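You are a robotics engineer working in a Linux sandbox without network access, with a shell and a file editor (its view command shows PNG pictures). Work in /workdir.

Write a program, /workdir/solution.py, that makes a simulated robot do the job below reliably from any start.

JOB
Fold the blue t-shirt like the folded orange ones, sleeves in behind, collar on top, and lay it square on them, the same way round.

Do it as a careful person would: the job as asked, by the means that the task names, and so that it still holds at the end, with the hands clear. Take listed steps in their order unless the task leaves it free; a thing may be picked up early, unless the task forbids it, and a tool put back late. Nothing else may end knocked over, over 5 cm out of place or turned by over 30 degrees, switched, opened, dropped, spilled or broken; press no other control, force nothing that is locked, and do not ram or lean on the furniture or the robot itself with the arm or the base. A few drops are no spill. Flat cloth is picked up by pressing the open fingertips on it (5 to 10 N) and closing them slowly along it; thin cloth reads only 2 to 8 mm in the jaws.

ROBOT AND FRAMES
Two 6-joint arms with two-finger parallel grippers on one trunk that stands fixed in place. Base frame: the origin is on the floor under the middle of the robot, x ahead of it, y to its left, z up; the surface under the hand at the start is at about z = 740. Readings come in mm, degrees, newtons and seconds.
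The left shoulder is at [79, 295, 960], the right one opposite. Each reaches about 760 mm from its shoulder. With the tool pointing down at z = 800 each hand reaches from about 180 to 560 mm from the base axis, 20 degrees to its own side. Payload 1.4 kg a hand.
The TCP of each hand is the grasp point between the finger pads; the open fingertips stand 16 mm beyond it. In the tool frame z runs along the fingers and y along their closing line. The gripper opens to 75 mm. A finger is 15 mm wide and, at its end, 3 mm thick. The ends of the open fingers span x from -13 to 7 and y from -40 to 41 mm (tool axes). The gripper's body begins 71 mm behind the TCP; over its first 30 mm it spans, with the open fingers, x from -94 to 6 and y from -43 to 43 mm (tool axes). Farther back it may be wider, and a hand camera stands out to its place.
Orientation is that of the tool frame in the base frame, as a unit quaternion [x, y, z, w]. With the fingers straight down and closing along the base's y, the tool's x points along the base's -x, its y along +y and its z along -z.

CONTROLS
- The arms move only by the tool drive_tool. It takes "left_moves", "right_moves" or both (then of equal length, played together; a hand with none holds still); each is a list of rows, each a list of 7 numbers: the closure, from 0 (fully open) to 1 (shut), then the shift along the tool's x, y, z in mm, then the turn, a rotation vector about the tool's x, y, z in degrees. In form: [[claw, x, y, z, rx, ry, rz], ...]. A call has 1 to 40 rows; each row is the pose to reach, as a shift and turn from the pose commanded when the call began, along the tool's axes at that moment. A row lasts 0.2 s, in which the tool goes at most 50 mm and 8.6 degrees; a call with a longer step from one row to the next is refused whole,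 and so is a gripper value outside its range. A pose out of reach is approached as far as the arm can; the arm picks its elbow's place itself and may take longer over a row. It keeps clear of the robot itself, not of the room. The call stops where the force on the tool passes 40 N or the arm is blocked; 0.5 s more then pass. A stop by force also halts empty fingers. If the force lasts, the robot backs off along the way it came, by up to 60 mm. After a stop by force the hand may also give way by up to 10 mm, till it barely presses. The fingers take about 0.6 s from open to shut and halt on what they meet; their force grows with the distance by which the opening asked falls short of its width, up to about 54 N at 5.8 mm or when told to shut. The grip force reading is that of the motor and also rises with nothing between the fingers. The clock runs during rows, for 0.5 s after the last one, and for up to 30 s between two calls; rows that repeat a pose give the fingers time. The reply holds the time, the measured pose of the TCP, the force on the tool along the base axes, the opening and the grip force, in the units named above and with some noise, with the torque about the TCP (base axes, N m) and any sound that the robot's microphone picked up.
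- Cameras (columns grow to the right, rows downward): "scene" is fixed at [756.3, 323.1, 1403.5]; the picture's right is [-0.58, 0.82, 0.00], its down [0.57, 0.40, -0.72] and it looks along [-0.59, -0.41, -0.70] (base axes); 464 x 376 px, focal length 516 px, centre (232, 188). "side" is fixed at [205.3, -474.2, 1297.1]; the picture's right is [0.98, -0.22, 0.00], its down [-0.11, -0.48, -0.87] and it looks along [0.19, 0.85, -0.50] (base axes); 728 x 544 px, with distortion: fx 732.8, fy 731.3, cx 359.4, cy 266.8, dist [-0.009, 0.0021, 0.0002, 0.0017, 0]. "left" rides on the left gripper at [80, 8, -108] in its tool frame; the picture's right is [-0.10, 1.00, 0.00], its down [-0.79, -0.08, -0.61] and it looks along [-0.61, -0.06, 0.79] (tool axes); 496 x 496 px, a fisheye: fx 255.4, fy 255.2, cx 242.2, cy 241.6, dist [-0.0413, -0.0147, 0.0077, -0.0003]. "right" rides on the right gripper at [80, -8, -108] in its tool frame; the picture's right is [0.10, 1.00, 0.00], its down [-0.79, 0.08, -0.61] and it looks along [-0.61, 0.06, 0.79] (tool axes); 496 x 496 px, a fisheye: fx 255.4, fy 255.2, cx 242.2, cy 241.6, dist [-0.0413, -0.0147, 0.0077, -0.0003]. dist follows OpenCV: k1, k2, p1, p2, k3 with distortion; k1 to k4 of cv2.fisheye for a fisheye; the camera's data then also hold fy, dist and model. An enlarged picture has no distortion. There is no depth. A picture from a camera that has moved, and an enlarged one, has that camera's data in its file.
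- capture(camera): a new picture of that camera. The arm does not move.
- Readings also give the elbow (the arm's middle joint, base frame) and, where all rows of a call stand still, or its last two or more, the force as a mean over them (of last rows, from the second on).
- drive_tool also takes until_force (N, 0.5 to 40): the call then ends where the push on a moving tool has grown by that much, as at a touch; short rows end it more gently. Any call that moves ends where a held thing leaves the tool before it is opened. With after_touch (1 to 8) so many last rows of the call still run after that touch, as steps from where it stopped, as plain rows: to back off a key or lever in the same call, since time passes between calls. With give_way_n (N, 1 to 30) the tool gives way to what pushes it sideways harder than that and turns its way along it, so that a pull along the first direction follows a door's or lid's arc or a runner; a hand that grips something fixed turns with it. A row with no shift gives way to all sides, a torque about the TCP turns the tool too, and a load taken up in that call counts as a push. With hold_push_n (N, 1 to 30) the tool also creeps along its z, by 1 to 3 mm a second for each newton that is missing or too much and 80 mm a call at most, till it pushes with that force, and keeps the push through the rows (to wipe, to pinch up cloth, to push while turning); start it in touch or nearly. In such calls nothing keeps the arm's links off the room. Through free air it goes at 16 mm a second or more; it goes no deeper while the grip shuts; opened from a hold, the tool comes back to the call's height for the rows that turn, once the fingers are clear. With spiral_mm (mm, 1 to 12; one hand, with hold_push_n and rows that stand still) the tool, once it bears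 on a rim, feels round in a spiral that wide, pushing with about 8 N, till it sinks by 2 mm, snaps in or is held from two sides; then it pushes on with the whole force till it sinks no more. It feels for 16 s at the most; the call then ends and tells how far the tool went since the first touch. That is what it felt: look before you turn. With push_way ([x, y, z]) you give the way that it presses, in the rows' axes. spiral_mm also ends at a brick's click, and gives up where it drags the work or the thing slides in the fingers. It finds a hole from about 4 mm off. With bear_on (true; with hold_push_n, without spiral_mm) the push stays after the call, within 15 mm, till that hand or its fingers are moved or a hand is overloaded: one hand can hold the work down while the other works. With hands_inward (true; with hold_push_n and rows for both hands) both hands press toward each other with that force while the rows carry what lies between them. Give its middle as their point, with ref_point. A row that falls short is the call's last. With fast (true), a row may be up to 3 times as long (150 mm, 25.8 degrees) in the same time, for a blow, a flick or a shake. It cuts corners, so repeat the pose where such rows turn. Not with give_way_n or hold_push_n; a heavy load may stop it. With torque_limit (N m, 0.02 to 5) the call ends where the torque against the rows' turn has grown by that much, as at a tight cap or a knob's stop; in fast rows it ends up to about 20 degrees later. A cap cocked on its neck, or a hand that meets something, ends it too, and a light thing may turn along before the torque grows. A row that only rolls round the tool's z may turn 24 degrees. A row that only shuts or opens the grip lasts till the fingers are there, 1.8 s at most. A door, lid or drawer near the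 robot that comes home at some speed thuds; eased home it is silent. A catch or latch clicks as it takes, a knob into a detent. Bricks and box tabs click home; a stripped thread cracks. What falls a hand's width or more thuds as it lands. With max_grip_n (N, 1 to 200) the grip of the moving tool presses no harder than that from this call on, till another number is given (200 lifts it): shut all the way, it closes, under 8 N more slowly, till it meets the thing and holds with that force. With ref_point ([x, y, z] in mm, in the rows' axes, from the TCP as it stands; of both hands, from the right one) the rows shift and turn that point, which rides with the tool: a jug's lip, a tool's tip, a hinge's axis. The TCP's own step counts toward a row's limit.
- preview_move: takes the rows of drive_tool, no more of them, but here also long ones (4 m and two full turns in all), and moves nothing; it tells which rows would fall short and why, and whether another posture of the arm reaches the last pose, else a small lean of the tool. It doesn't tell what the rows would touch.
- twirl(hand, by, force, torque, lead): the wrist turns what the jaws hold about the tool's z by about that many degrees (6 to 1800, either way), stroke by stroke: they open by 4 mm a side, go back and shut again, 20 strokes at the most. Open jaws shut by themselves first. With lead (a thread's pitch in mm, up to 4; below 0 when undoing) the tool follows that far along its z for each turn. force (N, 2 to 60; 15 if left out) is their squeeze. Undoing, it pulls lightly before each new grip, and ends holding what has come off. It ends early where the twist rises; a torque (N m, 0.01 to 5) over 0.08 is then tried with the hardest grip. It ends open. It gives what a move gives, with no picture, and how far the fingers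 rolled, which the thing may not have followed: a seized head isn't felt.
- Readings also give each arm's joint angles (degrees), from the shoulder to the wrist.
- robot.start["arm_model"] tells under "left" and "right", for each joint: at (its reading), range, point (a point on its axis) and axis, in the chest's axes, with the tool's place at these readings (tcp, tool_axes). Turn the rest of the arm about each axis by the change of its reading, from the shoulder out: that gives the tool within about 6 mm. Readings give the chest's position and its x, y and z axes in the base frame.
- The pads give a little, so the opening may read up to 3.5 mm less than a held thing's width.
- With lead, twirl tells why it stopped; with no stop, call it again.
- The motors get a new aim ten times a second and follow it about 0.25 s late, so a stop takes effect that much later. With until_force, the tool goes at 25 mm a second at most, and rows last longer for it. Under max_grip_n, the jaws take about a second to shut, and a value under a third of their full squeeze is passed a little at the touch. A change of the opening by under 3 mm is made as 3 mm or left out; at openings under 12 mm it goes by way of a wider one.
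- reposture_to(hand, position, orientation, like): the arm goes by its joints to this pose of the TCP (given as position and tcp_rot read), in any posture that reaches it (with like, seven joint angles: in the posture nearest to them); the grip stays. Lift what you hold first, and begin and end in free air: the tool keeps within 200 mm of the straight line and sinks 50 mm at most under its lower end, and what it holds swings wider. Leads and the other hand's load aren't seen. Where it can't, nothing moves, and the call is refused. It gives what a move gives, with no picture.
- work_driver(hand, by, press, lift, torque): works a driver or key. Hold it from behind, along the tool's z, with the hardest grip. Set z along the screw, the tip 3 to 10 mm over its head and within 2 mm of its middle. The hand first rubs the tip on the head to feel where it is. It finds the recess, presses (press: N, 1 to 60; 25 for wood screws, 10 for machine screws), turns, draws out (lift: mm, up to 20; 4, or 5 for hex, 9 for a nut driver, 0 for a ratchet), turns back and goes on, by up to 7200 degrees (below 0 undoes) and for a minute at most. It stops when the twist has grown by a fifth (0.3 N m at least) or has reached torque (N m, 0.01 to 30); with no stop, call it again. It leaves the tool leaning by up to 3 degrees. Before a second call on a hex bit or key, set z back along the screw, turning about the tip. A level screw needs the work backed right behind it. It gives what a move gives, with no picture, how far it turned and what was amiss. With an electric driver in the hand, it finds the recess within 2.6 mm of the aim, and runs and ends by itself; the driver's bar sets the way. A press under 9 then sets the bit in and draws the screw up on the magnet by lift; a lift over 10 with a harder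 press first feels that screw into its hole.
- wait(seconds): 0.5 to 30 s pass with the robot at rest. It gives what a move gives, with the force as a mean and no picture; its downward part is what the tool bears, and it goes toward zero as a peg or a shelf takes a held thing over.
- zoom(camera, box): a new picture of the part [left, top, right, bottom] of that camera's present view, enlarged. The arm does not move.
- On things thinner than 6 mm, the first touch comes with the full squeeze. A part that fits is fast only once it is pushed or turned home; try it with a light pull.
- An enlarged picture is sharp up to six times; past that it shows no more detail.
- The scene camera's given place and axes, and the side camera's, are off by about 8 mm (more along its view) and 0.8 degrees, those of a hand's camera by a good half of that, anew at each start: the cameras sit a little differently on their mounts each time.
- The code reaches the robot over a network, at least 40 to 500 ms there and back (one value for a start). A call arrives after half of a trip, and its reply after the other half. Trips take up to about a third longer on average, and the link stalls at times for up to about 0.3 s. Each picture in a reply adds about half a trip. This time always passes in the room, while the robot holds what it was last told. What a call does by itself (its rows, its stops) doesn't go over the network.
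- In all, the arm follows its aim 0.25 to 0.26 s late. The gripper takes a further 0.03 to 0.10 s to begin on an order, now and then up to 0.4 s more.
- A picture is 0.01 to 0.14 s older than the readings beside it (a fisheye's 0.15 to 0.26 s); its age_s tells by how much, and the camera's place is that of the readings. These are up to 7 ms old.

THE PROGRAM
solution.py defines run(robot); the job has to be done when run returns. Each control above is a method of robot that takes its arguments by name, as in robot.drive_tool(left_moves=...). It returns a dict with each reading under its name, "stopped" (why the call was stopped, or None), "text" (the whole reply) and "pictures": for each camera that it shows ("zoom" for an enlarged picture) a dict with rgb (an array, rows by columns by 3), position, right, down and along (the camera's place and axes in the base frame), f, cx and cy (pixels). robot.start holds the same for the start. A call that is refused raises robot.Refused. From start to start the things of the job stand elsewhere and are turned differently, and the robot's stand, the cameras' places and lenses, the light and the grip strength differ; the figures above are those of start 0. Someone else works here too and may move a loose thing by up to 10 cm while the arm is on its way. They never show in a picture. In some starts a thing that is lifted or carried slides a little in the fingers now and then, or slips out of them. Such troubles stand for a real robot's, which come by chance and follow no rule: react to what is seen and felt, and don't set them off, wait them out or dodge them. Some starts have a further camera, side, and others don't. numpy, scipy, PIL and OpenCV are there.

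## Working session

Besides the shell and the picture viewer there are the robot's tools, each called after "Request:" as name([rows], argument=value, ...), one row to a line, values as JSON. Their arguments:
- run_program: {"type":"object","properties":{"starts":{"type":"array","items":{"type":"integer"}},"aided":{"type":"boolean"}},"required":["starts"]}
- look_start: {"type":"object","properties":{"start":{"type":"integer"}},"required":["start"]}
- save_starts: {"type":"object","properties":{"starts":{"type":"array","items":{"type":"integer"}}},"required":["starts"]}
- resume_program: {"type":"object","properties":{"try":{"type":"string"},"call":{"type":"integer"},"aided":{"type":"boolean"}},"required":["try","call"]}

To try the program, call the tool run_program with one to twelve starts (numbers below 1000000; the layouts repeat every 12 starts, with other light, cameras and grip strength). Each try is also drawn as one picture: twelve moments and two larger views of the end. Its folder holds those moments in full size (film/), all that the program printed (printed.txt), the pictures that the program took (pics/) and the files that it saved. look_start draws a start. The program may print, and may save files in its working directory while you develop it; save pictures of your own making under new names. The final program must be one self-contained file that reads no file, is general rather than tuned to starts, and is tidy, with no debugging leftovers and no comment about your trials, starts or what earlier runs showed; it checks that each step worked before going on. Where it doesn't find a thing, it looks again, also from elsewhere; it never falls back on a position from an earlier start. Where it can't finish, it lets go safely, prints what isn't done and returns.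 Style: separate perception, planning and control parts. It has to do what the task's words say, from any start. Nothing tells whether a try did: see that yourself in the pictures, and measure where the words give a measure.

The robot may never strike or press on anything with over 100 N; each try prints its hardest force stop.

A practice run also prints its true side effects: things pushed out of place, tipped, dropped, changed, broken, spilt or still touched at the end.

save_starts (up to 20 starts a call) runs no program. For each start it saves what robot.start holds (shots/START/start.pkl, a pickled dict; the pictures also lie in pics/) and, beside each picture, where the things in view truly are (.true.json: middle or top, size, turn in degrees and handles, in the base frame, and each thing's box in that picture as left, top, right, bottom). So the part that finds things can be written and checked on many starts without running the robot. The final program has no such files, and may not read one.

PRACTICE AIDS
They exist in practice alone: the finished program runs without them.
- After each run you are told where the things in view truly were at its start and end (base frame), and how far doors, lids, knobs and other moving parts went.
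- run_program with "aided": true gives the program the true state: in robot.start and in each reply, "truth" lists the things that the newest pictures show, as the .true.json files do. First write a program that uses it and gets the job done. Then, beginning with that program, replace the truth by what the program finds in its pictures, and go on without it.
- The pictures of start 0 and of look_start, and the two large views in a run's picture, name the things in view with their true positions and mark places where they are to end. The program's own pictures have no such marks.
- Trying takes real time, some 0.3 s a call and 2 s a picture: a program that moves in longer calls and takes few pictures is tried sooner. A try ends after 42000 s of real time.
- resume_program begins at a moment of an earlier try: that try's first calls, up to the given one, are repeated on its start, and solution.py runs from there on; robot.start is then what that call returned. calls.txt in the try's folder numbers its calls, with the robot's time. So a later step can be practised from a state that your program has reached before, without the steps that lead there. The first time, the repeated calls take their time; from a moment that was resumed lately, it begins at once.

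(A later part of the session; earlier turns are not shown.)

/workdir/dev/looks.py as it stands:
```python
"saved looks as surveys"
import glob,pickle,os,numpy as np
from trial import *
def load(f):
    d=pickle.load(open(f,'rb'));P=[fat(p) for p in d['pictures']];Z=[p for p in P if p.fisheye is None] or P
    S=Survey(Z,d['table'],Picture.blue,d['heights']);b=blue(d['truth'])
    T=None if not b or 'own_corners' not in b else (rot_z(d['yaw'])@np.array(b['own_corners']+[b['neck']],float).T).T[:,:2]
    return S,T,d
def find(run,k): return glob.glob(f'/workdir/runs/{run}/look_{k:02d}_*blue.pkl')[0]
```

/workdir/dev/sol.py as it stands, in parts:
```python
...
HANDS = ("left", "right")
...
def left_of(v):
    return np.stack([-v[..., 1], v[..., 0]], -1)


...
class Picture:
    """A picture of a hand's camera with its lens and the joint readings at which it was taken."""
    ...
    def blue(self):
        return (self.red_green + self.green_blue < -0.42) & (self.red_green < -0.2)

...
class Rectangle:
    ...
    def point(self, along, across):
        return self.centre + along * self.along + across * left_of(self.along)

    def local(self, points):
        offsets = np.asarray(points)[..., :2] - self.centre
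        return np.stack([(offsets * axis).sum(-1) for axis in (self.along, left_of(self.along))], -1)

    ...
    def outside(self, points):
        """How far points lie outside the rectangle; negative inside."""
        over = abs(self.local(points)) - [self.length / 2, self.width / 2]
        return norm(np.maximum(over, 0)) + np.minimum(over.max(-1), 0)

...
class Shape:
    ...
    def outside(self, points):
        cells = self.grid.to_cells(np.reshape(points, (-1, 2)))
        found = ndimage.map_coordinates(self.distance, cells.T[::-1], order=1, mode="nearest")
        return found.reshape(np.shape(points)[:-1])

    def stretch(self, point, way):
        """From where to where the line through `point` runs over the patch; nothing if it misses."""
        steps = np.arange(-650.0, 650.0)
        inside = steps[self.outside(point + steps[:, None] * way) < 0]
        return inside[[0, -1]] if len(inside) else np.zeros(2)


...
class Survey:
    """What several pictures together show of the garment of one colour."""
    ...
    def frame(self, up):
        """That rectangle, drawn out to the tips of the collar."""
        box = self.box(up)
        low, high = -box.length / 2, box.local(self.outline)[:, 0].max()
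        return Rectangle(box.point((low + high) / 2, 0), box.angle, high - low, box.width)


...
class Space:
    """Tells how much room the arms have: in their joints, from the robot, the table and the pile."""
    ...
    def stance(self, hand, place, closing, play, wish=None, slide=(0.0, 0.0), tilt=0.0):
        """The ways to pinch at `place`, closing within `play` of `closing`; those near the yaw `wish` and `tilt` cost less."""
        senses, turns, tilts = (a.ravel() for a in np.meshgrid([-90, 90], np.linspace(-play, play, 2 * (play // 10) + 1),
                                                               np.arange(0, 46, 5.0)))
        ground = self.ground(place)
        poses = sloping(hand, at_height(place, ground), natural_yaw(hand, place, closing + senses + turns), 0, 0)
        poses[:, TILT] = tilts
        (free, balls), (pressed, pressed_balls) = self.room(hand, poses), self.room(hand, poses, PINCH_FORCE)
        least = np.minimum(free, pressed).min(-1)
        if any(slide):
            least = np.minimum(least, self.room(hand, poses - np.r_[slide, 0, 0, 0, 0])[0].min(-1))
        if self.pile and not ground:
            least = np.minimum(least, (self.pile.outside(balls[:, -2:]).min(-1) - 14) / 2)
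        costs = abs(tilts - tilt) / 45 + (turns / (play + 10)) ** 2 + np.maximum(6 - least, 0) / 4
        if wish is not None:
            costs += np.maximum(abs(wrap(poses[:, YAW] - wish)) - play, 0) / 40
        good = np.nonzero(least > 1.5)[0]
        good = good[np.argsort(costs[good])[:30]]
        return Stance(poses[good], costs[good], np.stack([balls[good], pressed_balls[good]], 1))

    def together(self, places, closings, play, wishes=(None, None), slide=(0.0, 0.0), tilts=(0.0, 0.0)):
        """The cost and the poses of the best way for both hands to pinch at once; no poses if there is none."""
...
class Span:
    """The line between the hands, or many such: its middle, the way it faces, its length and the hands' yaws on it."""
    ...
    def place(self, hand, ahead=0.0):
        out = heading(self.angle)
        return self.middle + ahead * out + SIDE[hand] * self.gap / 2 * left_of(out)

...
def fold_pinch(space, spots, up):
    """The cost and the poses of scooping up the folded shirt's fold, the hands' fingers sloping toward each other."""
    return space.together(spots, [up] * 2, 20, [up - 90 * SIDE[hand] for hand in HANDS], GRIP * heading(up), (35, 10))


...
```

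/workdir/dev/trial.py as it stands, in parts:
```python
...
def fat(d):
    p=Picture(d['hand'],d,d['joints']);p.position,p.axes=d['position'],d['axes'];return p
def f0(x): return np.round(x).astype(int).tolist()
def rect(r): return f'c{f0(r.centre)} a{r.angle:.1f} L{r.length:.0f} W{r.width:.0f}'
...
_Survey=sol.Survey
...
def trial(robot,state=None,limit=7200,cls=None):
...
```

```bash
cd /workdir/dev; cat > pk.py <<'E'
"profiles of packets and piles: pk.py glob..."
import sys;sys.path.insert(0,'/workdir/dev')
from looks import *
for f in sorted(f for p in sys.argv[1:] for f in glob.glob('/workdir/runs/'+p)):
    d=pickle.load(open(f,'rb'));P=[fat(p) for p in d['pictures']];Z=[p for p in P if p.fisheye is None]
    col=Picture.orange if 'orange' in f else Picture.blue
    S=Survey(Z,d['table'],col,d['heights'])
    if not S.found or not S.face_up: continue
    up=S.centre-S.print_centre
    if 'halve' in f: up=-up
    B=trial._Survey.frame(S,up) if 0 else S.frame(up);L=B.local(S.outline)
    prof=[f0(S.shape.stretch(B.point(a*B.length,0),left_of(B.along))) for a in(-.42,-.2,0,.2,.36)]
    t=blue(d['truth']) if col is Picture.blue else [t for t in d['truth'] if 'orange' in t['name']][-1]
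    print(f[14:-4],rect(B),'ext',f0(np.ptp(L,axis=0)),'w',[b-a for a,b in prof],'fill',round(S.area/np.prod(np.ptp(L,axis=0)),2),'out',round(B.outside(S.outline).max()),'print',f0(B.local(S.print_centre)),t.get('size'),t.get('top_z'))
E
sed -i 's/^from looks import \*/from looks import *\nimport trial;trial.said=lambda *a:0/' pk.py; cd /tmp; python3 /workdir/dev/pk.py '02[3-8]_start35/look_*blue*' '028_start35/look_*orange*' '018_start*/look_01*orange*' '018_*/look_*halve*'
```

```text
018_start24/look_01_start_orange c[539, -313] a-4.2 L231 W197 ext [236, 206] w [177, 197, 202, 205, 199] fill 0.91 out 5 print [-56, 3] [215.0, 244.0, 21.0] None
018_start25/look_01_start_orange c[436, -375] a7.7 L233 W202 ext [238, 210] w [185, 204, 208, 209, 200] fill 0.91 out 6 print [-57, -1] [215.0, 244.0, 21.0] None
018_start25/look_12_halve_blue c[425, 21] a98.0 L465 W186 ext [469, 203] w [191, 182, 185, 188, 201] fill 0.91 out 9 print [71, -16] None 773.0
018_start26/look_01_start_orange c[493, -411] a-18.8 L233 W197 ext [238, 205] w [176, 197, 203, 204, 197] fill 0.91 out 5 print [-56, 4] [215.0, 244.0, 21.0] None
018_start26/look_13_halve_blue c[482, -18] a94.5 L465 W192 ext [472, 223] w [194, 185, 188, 200, 218] fill 0.85 out 16 print [68, 0] None 767.0
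018_start26/look_14_halve_blue c[404, 9] a92.0 L168 W186 ext [180, 228] w [162, 226, 188, 165, 128] fill 0.68 out 25 print [34, 59] None 810.0
018_start27/look_01_start_orange c[417, -335] a-6.5 L236 W200 ext [241, 208] w [180, 200, 205, 208, 199] fill 0.91 out 5 print [-57, 3] [215.0, 244.0, 21.0] None
018_start28/look_01_start_orange c[119, -599] a-71.3 L223 W207 ext [245, 216] w [159, 210, 212, 213, 199] fill 0.84 out 22 print [-69, 1] [215.0, 244.0, 21.0] None
018_start29/look_01_start_orange c[602, 74] a30.6 L231 W205 ext [236, 213] w [200, 205, 209, 212, 211] fill 0.92 out 6 print [-56, -2] [215.0, 244.0, 21.0] None
018_start30/look_01_start_orange c[534, -459] a-16.9 L235 W200 ext [239, 208] w [179, 200, 205, 206, 202] fill 0.92 out 5 print [-57, 3] [215.0, 244.0, 21.0] None
018_start31/look_01_start_orange c[422, -412] a-14.0 L230 W196 ext [235, 205] w [178, 197, 200, 202, 197] fill 0.91 out 6 print [-56, 2] [215.0, 244.0, 21.0] None
018_start31/look_14_halve_blue c[391, 65] a-79.9 L462 W186 ext [469, 210] w [185, 179, 187, 193, 209] fill 0.88 out 15 print [72, 8] None 763.0
018_start31/look_15_halve_blue c[410, 77] a-80.5 L436 W187 ext [447, 213] w [187, 179, 179, 195, 208] fill 0.86 out 15 print [62, 10] None 769.0
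018_start32/look_01_start_orange c[107, -695] a-32.8 L239 W213 ext [243, 221] w [207, 212, 216, 218, 214] fill 0.93 out 5 print [-59, 0] [215.0, 244.0, 21.0] None
018_start33/look_01_start_orange c[493, -361] a-27.6 L235 W199 ext [240, 208] w [176, 197, 207, 209, 197] fill 0.91 out 5 print [-57, 5] [215.0, 244.0, 21.0] None
018_start34/look_01_start_orange c[444, -335] a22.7 L232 W203 ext [237, 210] w [186, 203, 207, 209, 205] fill 0.92 out 5 print [-56, -1] [215.0, 244.0, 21.0] None
018_start34/look_07_halve_blue c[407, 71] a92.7 L461 W189 ext [467, 217] w [190, 184, 186, 197, 214] fill 0.87 out 17 print [68, -9] None 765.0
018_start34/look_08_halve_blue c[421, 72] a92.9 L437 W194 ext [448, 215] w [192, 190, 192, 200, 214] fill 0.88 out 12 print [55, -10] None 765.0
018_start35/look_01_start_orange c[554, -278] a-22.7 L231 W194 ext [236, 202] w [173, 191, 201, 202, 192] fill 0.91 out 5 print [-57, 4] [215.0, 244.0, 21.0] None
018_start35/look_10_halve_blue c[407, 119] a-83.6 L464 W186 ext [466, 202] w [182, 185, 186, 190, 200] fill 0.92 out 11 print [75, 8] None 766.0
023_start35/look_09_tuck_blue c[458, 127] a96.6 L466 W291 ext [479, 368] w [283, 341, 285, 288, 291] fill 0.79 out 71 print [-84, 41] None 763.0
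023_start35/look_10_halve_blue c[415, 113] a-84.4 L462 W200 ext [468, 219] w [217, 200, 198, 197, 198] fill 0.9 out 15 print [77, 7] None 767.0
023_start35/look_11_halve_blue c[438, 227] a160.1 L203 W149 ext [209, 169] w [158, 145, 154, 136, 112] fill 0.79 out 11 print [20, 33] None 813.0
024_start35/look_10_halve_blue c[416, 115] a-84.4 L464 W202 ext [470, 220] w [218, 205, 202, 195, 204] fill 0.9 out 14 print [75, 6] None 767.0
024_start35/look_11_stack_blue c[402, 271] a-18.6 L243 W212 ext [247, 240] w [202, 203, 214, 230, 240] fill 0.85 out 16 print [-37, 11] None 775.0
025_start35/look_11_stack_blue c[403, 272] a-18.4 L244 W213 ext [247, 240] w [201, 204, 214, 234, 240] fill 0.85 out 16 print [-37, 12] None 775.0
025_start35/look_14_inspect_blue c[484, -26] a-97.3 L271 W269 ext [277, 311] w [229, 279, 292, 261, 192] fill 0.76 out 23 print [-34, 4] None 816.0
025_start35/look_15_inspect_blue c[482, -25] a-97.9 L277 W269 ext [284, 311] w [229, 280, 301, 264, 192] fill 0.75 out 23 print [-36, 4] None 816.0
026_start35/look_11_stack_blue c[403, 271] a-18.8 L244 W212 ext [248, 239] w [200, 203, 215, 232, 241] fill 0.85 out 16 print [-36, 11] None 775.0
026_start35/look_14_inspect_blue c[540, -165] a-2.4 L261 W206 ext [268, 223] w [182, 194, 210, 219, 222] fill 0.82 out 10 print [-59, 3] None 840.0
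026_start35/look_15_inspect_blue c[555, -278] a-19.0 L261 W205 ext [268, 223] w [182, 195, 208, 218, 220] fill 0.81 out 11 print [-59, 4] None 840.0
027_start35/look_11_stack_blue c[403, 272] a-18.6 L244 W210 ext [247, 238] w [199, 202, 212, 230, 239] fill 0.85 out 16 print [-37, 11] None 775.0
027_start35/look_14_inspect_blue c[546, -207] a-13.2 L237 W220 ext [240, 240] w [191, 203, 227, 240, 226] fill 0.85 out 11 print [-45, 5] None 820.0
028_start35/look_11_stack_blue c[402, 272] a-18.2 L242 W213 ext [246, 241] w [201, 204, 215, 233, 243] fill 0.86 out 17 print [-36, 11] None 775.0
028_start35/look_12_stack_orange c[553, -279] a-22.7 L230 W193 ext [234, 201] w [172, 190, 200, 201, 192] fill 0.91 out 5 print [-56, 4] [215.0, 244.0, 21.0] None
028_start35/look_13_stack_orange c[537, -173] a2.5 L230 W195 ext [236, 205] w [174, 193, 204, 202, 195] fill 0.91 out 5 print [-56, 4] [215.0, 244.0, 21.0] None
028_start35/look_14_inspect_blue c[533, -168] a0.1 L237 W229 ext [239, 249] w [194, 214, 234, 249, 239] fill 0.86 out 13 print [-45, 7] None 816.0
```

```bash
cd /workdir/dev; cat > /tmp/t3.py <<'E'
import sys;sys.path.insert(0,'/workdir/dev')
import pickle,sol,trial
from sol import *
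d=pickle.load(open('/workdir/runs/018_start35/state_127_tuck.pkl','rb'));C=d['calibration'];print({h:np.round(e[:6],1) for h,e in C.errors.items()})
for h in HANDS: C.errors[h][:]=0
S=Space(C)
ys=range(300,-301,-60)
for gap in(132,114):
  print('gap',gap,list(ys))
  for x in(540,480,420,360,300):
    print(x,' | '.join(' '.join((lambda c:'  .' if c>9 else f'{c:3.1f}')(S.together([Span(np.array([x,y],float),a,gap).place(h) for h in HANDS],[a]*2,20)[0]) for y in ys) for a in(90,70,50)))
for gap in(128,114):
  print('D gap',gap)
  for x in(480,420,360,300):
    print(x,' | '.join(' '.join((lambda c:'  .' if c>9 else f'{c:3.1f}')(fold_pinch(S,[Span(np.array([x,y],float),a,gap).place(h) for h in HANDS],a)[0]) for y in ys) for a in(40,20,0)))
E
cd /tmp; time python3 t3.py
```

```text
{'left': array([-0.7,  0.1, -0. ,  1.7, -1.8, -0.7]), 'right': array([ 0.5,  0.2,  0. , -0.6, -1.7,  3.4])}
gap 132 [300, 240, 180, 120, 60, 0, -60, -120, -180, -240, -300]
540   .   .   .   .   .   .   .   . 3.8   .   . |   .   .   .   .   .   .   . 3.3 3.2 3.0   . |   .   .   .   .   .   .   . 2.9 1.9 2.1   .
480   .   .   .   .   .   .   . 2.3 2.0   .   . |   .   .   .   .   .   . 2.9 2.0 1.6 1.6   . |   .   .   .   .   . 2.1 1.5 1.1 1.1 1.1 1.2
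420   .   .   .   .   .   .   . 1.5 1.4 1.4   . |   .   .   .   .   . 2.0 1.7 1.3 1.1 1.1 1.7 |   .   .   .   . 1.8 1.6 1.7 1.4 1.1 1.1 1.1
360   .   .   .   .   . 3.0 3.0 2.9   .   .   . |   .   .   .   . 2.8 2.8 2.9 3.1 3.1   .   . |   .   . 2.0 1.2 1.1 1.1 1.4 1.5 1.2 1.2 1.2
300   .   .   .   .   .   .   .   .   .   .   . |   .   .   .   .   .   .   .   .   .   .   . |   . 2.0 1.7   .   .   .   .   .   .   .   .
gap 114 [300, 240, 180, 120, 60, 0, -60, -120, -180, -240, -300]
540   .   .   .   .   .   .   .   .   .   .   . |   .   .   .   .   .   .   .   . 3.3 3.7   . |   .   .   .   .   .   .   .   . 2.6 2.6   .
480   .   .   .   .   .   .   . 2.7 2.4   .   . |   .   .   .   .   .   .   . 2.0 2.0 1.8   . |   .   .   .   .   .   . 2.2 1.8 1.8 1.8   .
420   .   .   .   .   .   . 2.0 1.8 1.7 2.0   . |   .   .   .   .   .   . 2.0 2.0 1.8 1.8 2.1 |   .   .   .   . 2.6 2.0 2.2 2.1 1.8 1.8 1.8
360   .   .   .   .   .   .   .   .   .   .   . |   .   .   .   . 2.6 3.3 3.1 3.0 3.5 3.3   . |   .   . 2.1 2.0 2.0 2.0 2.2 2.1 1.8 1.8 1.8
300   .   .   .   .   .   .   .   .   .   .   . |   .   .   .   .   .   .   .   .   .   .   . |   . 2.3 2.0   .   .   .   .   .   .   .   .
D gap 128
480   .   .   .   .   . 0.5 0.2 0.4 0.6 0.7 1.9 |   .   . 1.2 0.7 0.3 0.2 0.2 0.2 0.2 0.3 1.2 |   . 1.0 0.6 0.3 0.2 0.2 0.2 0.2 0.2 0.5   .
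420   .   .   . 0.9 0.2 0.2 0.2 0.4 0.5 0.7 2.1 |   . 1.0 0.6 0.2 0.2 0.2 0.2 0.2 0.2 0.3 0.4 | 1.0 0.6 0.3 0.2 0.2 0.2 0.2 0.2 0.2 0.2 0.3
360   . 1.3 0.6 0.2 0.2 0.2 0.2 0.3 0.4 0.7 4.5 | 1.0 0.6 0.2 0.2 0.2 0.2 0.2 0.2 0.2 0.3 0.7 | 0.7 0.3 0.2 0.2 0.2 0.2 0.2 0.2 0.2 0.2 0.2
300 2.5 2.0 2.3 3.1 2.6 2.6 2.4 2.9 3.5   .   . | 0.8 0.4 0.4 0.4 0.4 0.4 0.4 0.4 0.4 0.4 0.7 | 0.9 0.4 0.2 0.2 0.2 0.2 0.2 0.2 0.2 0.2 0.2
D gap 114
480   .   .   .   .   . 1.0 0.7 0.7 0.9 0.9   . |   .   . 1.3 0.8 0.4 0.4 0.4 0.4 0.4 0.7   . |   . 1.0 0.6 0.4 0.4 0.4 0.4 0.4 0.4 0.7   .
420   .   .   . 1.1 0.4 0.4 0.5 0.7 0.8 0.9 2.7 |   . 1.0 0.7 0.4 0.4 0.4 0.4 0.4 0.4 0.7 0.8 | 1.1 0.6 0.4 0.4 0.4 0.4 0.4 0.4 0.4 0.4 0.8
360   . 1.3 0.7 0.4 0.4 0.4 0.4 0.7 0.8 1.1 2.9 | 1.0 0.6 0.4 0.4 0.4 0.4 0.4 0.4 0.4 0.7 1.0 | 0.8 0.4 0.4 0.4 0.4 0.4 0.4 0.4 0.4 0.4 0.5
300 2.5 2.1 2.2 2.8 2.3 2.8 2.3 2.6 3.2 3.7   . | 0.7 0.4 0.4 0.4 0.4 0.4 0.4 0.4 0.5 0.7 1.2 | 1.1 0.6 0.4 0.4 0.4 0.4 0.4 0.4 0.4 0.4 0.7
real	0m9.481s
user	0m8.703s
sys	0m0.963s
```

```bash
cd /workdir/dev; cat > /tmp/t3.py <<'E'
import sys;sys.path.insert(0,'/workdir/dev')
import pickle,sol,trial
from sol import *
d=pickle.load(open('/workdir/runs/018_start35/state_127_tuck.pkl','rb'));C=d['calibration']
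for h in HANDS: C.errors[h][:]=0
S=Space(C)
ys=range(300,-301,-60)
for gap,play in((120,20),(120,30),(120,40)):
  print('gap',gap,play,list(ys))
  for x in(500,460,420,380,340):
    print(x,' | '.join(' '.join((lambda c:'  .' if c>9 else f'{c:3.1f}')(S.together([Span(np.array([x,y],float),a,gap).place(h) for h in HANDS],[a]*2,play)[0]) for y in ys) for a in(90,75,60)))
for x,y,a in((420,-120,90),(420,-60,75),(380,0,75),(380,60,60),(460,-60,60)):
    c,P=S.together([Span(np.array([x,y],float),a,120).place(h) for h in HANDS],[a]*2,30);print(x,y,a,P and [trial.f0(p) for p in P.values()])
E
cd /tmp; time python3 t3.py
```

```text
gap 120 20 [300, 240, 180, 120, 60, 0, -60, -120, -180, -240, -300]
500   .   .   .   .   .   .   .   . 2.4   .   . |   .   .   .   .   .   .   . 3.1 2.2 2.4   . |   .   .   .   .   .   . 2.9 2.0 2.0 2.0   .
460   .   .   .   .   .   .   . 2.2 1.9 2.6   . |   .   .   .   .   .   .   . 1.8 1.5 1.5   . |   .   .   .   .   .   . 2.1 1.6 1.5 1.5 1.7
420   .   .   .   .   .   . 2.3 1.7 1.6 1.7   . |   .   .   .   .   .   . 1.9 1.8 1.5 1.5 2.5 |   .   .   .   . 2.4 2.0 2.0 1.9 1.5 1.5 1.5
380   .   .   .   .   .   .   .   .   .   .   . |   .   .   .   . 2.4 2.4 2.4 2.4 2.3 2.2 2.5 |   .   .   .   . 2.0 2.0 2.0 2.9 1.5 1.5 1.6
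340   .   .   .   .   .   .   .   .   .   .   . |   .   .   .   .   .   .   .   .   .   .   . |   .   .   . 2.9 2.5 2.4 3.0 2.7 2.8 2.9 2.8
gap 120 30 [300, 240, 180, 120, 60, 0, -60, -120, -180, -240, -300]
500   .   .   .   .   .   .   . 3.0 2.4 3.3   . |   .   .   .   .   .   .   .   . 2.2 2.4   . |   .   .   .   .   .   . 3.5 1.7 1.8 2.0   .
460   .   .   .   .   .   .   . 2.2 1.9 2.2   . |   .   .   .   .   .   . 2.9 1.9 1.4 1.4   . |   .   .   .   .   .   .   . 1.8 1.5 1.4 1.4
420   .   .   .   .   . 2.5   . 1.7 1.4 1.4   . |   .   .   .   .   .   . 1.9 1.9 1.4 1.4 1.7 |   .   .   .   .   . 2.0 2.1 2.0 1.6 1.4 1.4
380   .   .   .   .   .   .   . 1.9 2.7 3.1   . |   .   .   .   . 2.5 2.7   .   . 1.7 1.7 1.7 |   .   .   . 2.1   . 2.1 2.0 2.6 1.8 1.4 1.4
340   .   .   .   .   .   .   .   .   .   .   . |   .   .   .   . 3.5   .   .   .   .   .   . |   .   . 2.1 1.9 1.7 1.7 1.7 1.7 1.7 1.7 1.7
gap 120 40 [300, 240, 180, 120, 60, 0, -60, -120, -180, -240, -300]
500   .   .   .   .   .   .   . 2.6 2.3 2.3   . |   .   .   .   .   .   .   . 1.9 2.1 2.1   . |   .   .   .   .   .   .   . 1.5 1.5 1.9   .
460   .   .   .   .   .   .   . 2.2 1.9 1.9   . |   .   .   .   .   .   .   . 1.8 1.3 1.3   . |   .   .   .   .   .   .   . 1.9 1.5 1.3 1.3
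420   .   .   .   .   .   .   . 1.7 1.3 1.3   . |   .   .   .   .   .   . 2.5 2.1 1.5 1.3 1.5 |   .   .   . 2.5   .   .   . 2.5 1.8 1.3 1.3
380   .   .   .   .   .   .   . 1.7 1.7 1.7 1.9 |   .   .   .   .   .   .   .   . 1.4 1.4 1.4 |   .   . 2.5 2.2   .   .   .   . 1.8 1.3 1.3
340   .   .   .   .   .   .   .   .   .   .   . |   .   . 4.1   . 2.6 1.9 1.7 2.5 1.8 1.9 1.8 |   . 2.5 1.9 2.3 2.1 2.1 2.2 2.3 1.6 1.4 1.4
420 -120 90 [[360, -120, 740, 0, 30, 0], [480, -120, 740, 0, 0, 0]]
420 -60 75 [[362, -44, 740, -15, 30, 0], [478, -76, 740, -15, 0, 0]]
380 0 75 [[322, 16, 740, -35, 25, 0], [438, -16, 740, 145, 15, 0]]
380 60 60 None
460 -60 60 None
real	0m7.691s
user	0m7.238s
sys	0m0.608s
```

```bash
cd /workdir/dev; sed 's/good = good\[np.argsort(costs\[good\])\[:30\]\]/good = good[np.argsort(costs[good])[:130]]/' sol.py > /tmp/sol2.py; cd /tmp; sed -i 's/^from sol import \*/from sol2 import */; s/((120,20),(120,30),(120,40))/((120,20),(120,30))/; s/((420,-120,90),/((420,0,90),(420,60,75),/' t3.py; time python3 t3.py
```

```text
gap 120 20 [300, 240, 180, 120, 60, 0, -60, -120, -180, -240, -300]
500   .   .   .   .   .   .   .   . 2.4   .   . |   .   .   .   .   .   .   . 3.1 2.2 2.4   . |   .   .   .   .   .   . 2.4 2.0 2.0 2.0   .
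460   .   .   .   .   .   . 2.8 2.2 1.9 2.6   . |   .   .   .   .   . 2.9 2.4 1.8 1.5 1.5   . |   .   .   .   .   . 1.4 1.7 1.5 1.5 1.5 1.7
420   .   .   . 4.4   . 3.0 2.3 1.6 1.6 1.7   . |   .   .   . 4.2 2.4 1.9 1.5 1.5 1.5 1.5 2.5 |   .   .   . 4.0 1.3 1.5 1.5 1.5 1.5 1.5 1.5
380   .   .   .   .   .   .   .   .   .   .   . |   .   .   .   . 2.4 2.4 2.4 2.4 2.3 2.2 2.5 |   .   .   . 3.2 1.6 1.6 1.5 1.5 1.5 1.5 1.6
340   .   .   .   .   .   .   .   .   .   .   . |   .   .   .   . 3.2 3.5   .   .   .   .   . |   .   .   . 2.2 1.9 2.2 2.3 2.7 2.8 2.9 2.8
gap 120 30 [300, 240, 180, 120, 60, 0, -60, -120, -180, -240, -300]
500   .   .   . 4.7 3.7 3.0 3.0 3.0 2.4 3.3   . |   .   .   . 4.0 3.0 2.8 2.8 2.7 2.2 2.4   . |   .   .   .   . 3.0 2.9 2.3 1.7 1.7 2.0   .
460   .   .   . 3.2 2.8 3.0 2.6 2.2 1.9 2.2   . |   .   .   . 2.9 2.9 2.7 1.9 1.7 1.4 1.4   . |   .   .   . 3.0 2.9 1.3 1.6 1.4 1.4 1.4 1.4
420   .   . 4.0 3.0 2.8 2.0 2.2 1.4 1.4 1.4   . |   .   . 4.1 2.8 2.3 1.6 1.4 1.4 1.4 1.4 1.7 |   .   .   . 2.9 1.3 1.4 1.4 1.4 1.4 1.4 1.4
380   .   .   .   . 5.2 3.0 2.7 1.9 2.7 3.1   . |   .   . 3.5 3.1 1.9 1.7 1.7 1.7 1.7 1.7 1.7 |   .   . 3.8 2.1 1.4 1.4 1.4 1.4 1.4 1.4 1.4
340   .   .   .   .   .   .   .   .   .   .   . |   .   .   .   . 2.8 3.0 3.4   .   .   .   . |   .   . 2.1 1.8 1.6 1.7 1.7 1.7 1.7 1.7 1.7
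420 0 90 [[360, 0, 740, -10, 40, 0], [480, 0, 740, 150, 0, 0]]
420 60 75 [[362, 76, 740, -25, 45, 0], [478, 44, 740, 155, 0, 0]]
420 -60 75 [[362, -44, 740, -35, 45, 0], [478, -76, 740, -5, 0, 0]]
380 0 75 [[322, 16, 740, -45, 40, 0], [438, -16, 740, 5, 0, 0]]
380 60 60 [[328, 90, 740, -50, 45, 0], [432, 30, 740, -20, 0, 0]]
460 -60 60 [[408, -30, 740, -50, 40, 0], [512, -90, 740, 130, 5, 0]]
real	0m8.033s
user	0m6.811s
sys	0m1.411s
```

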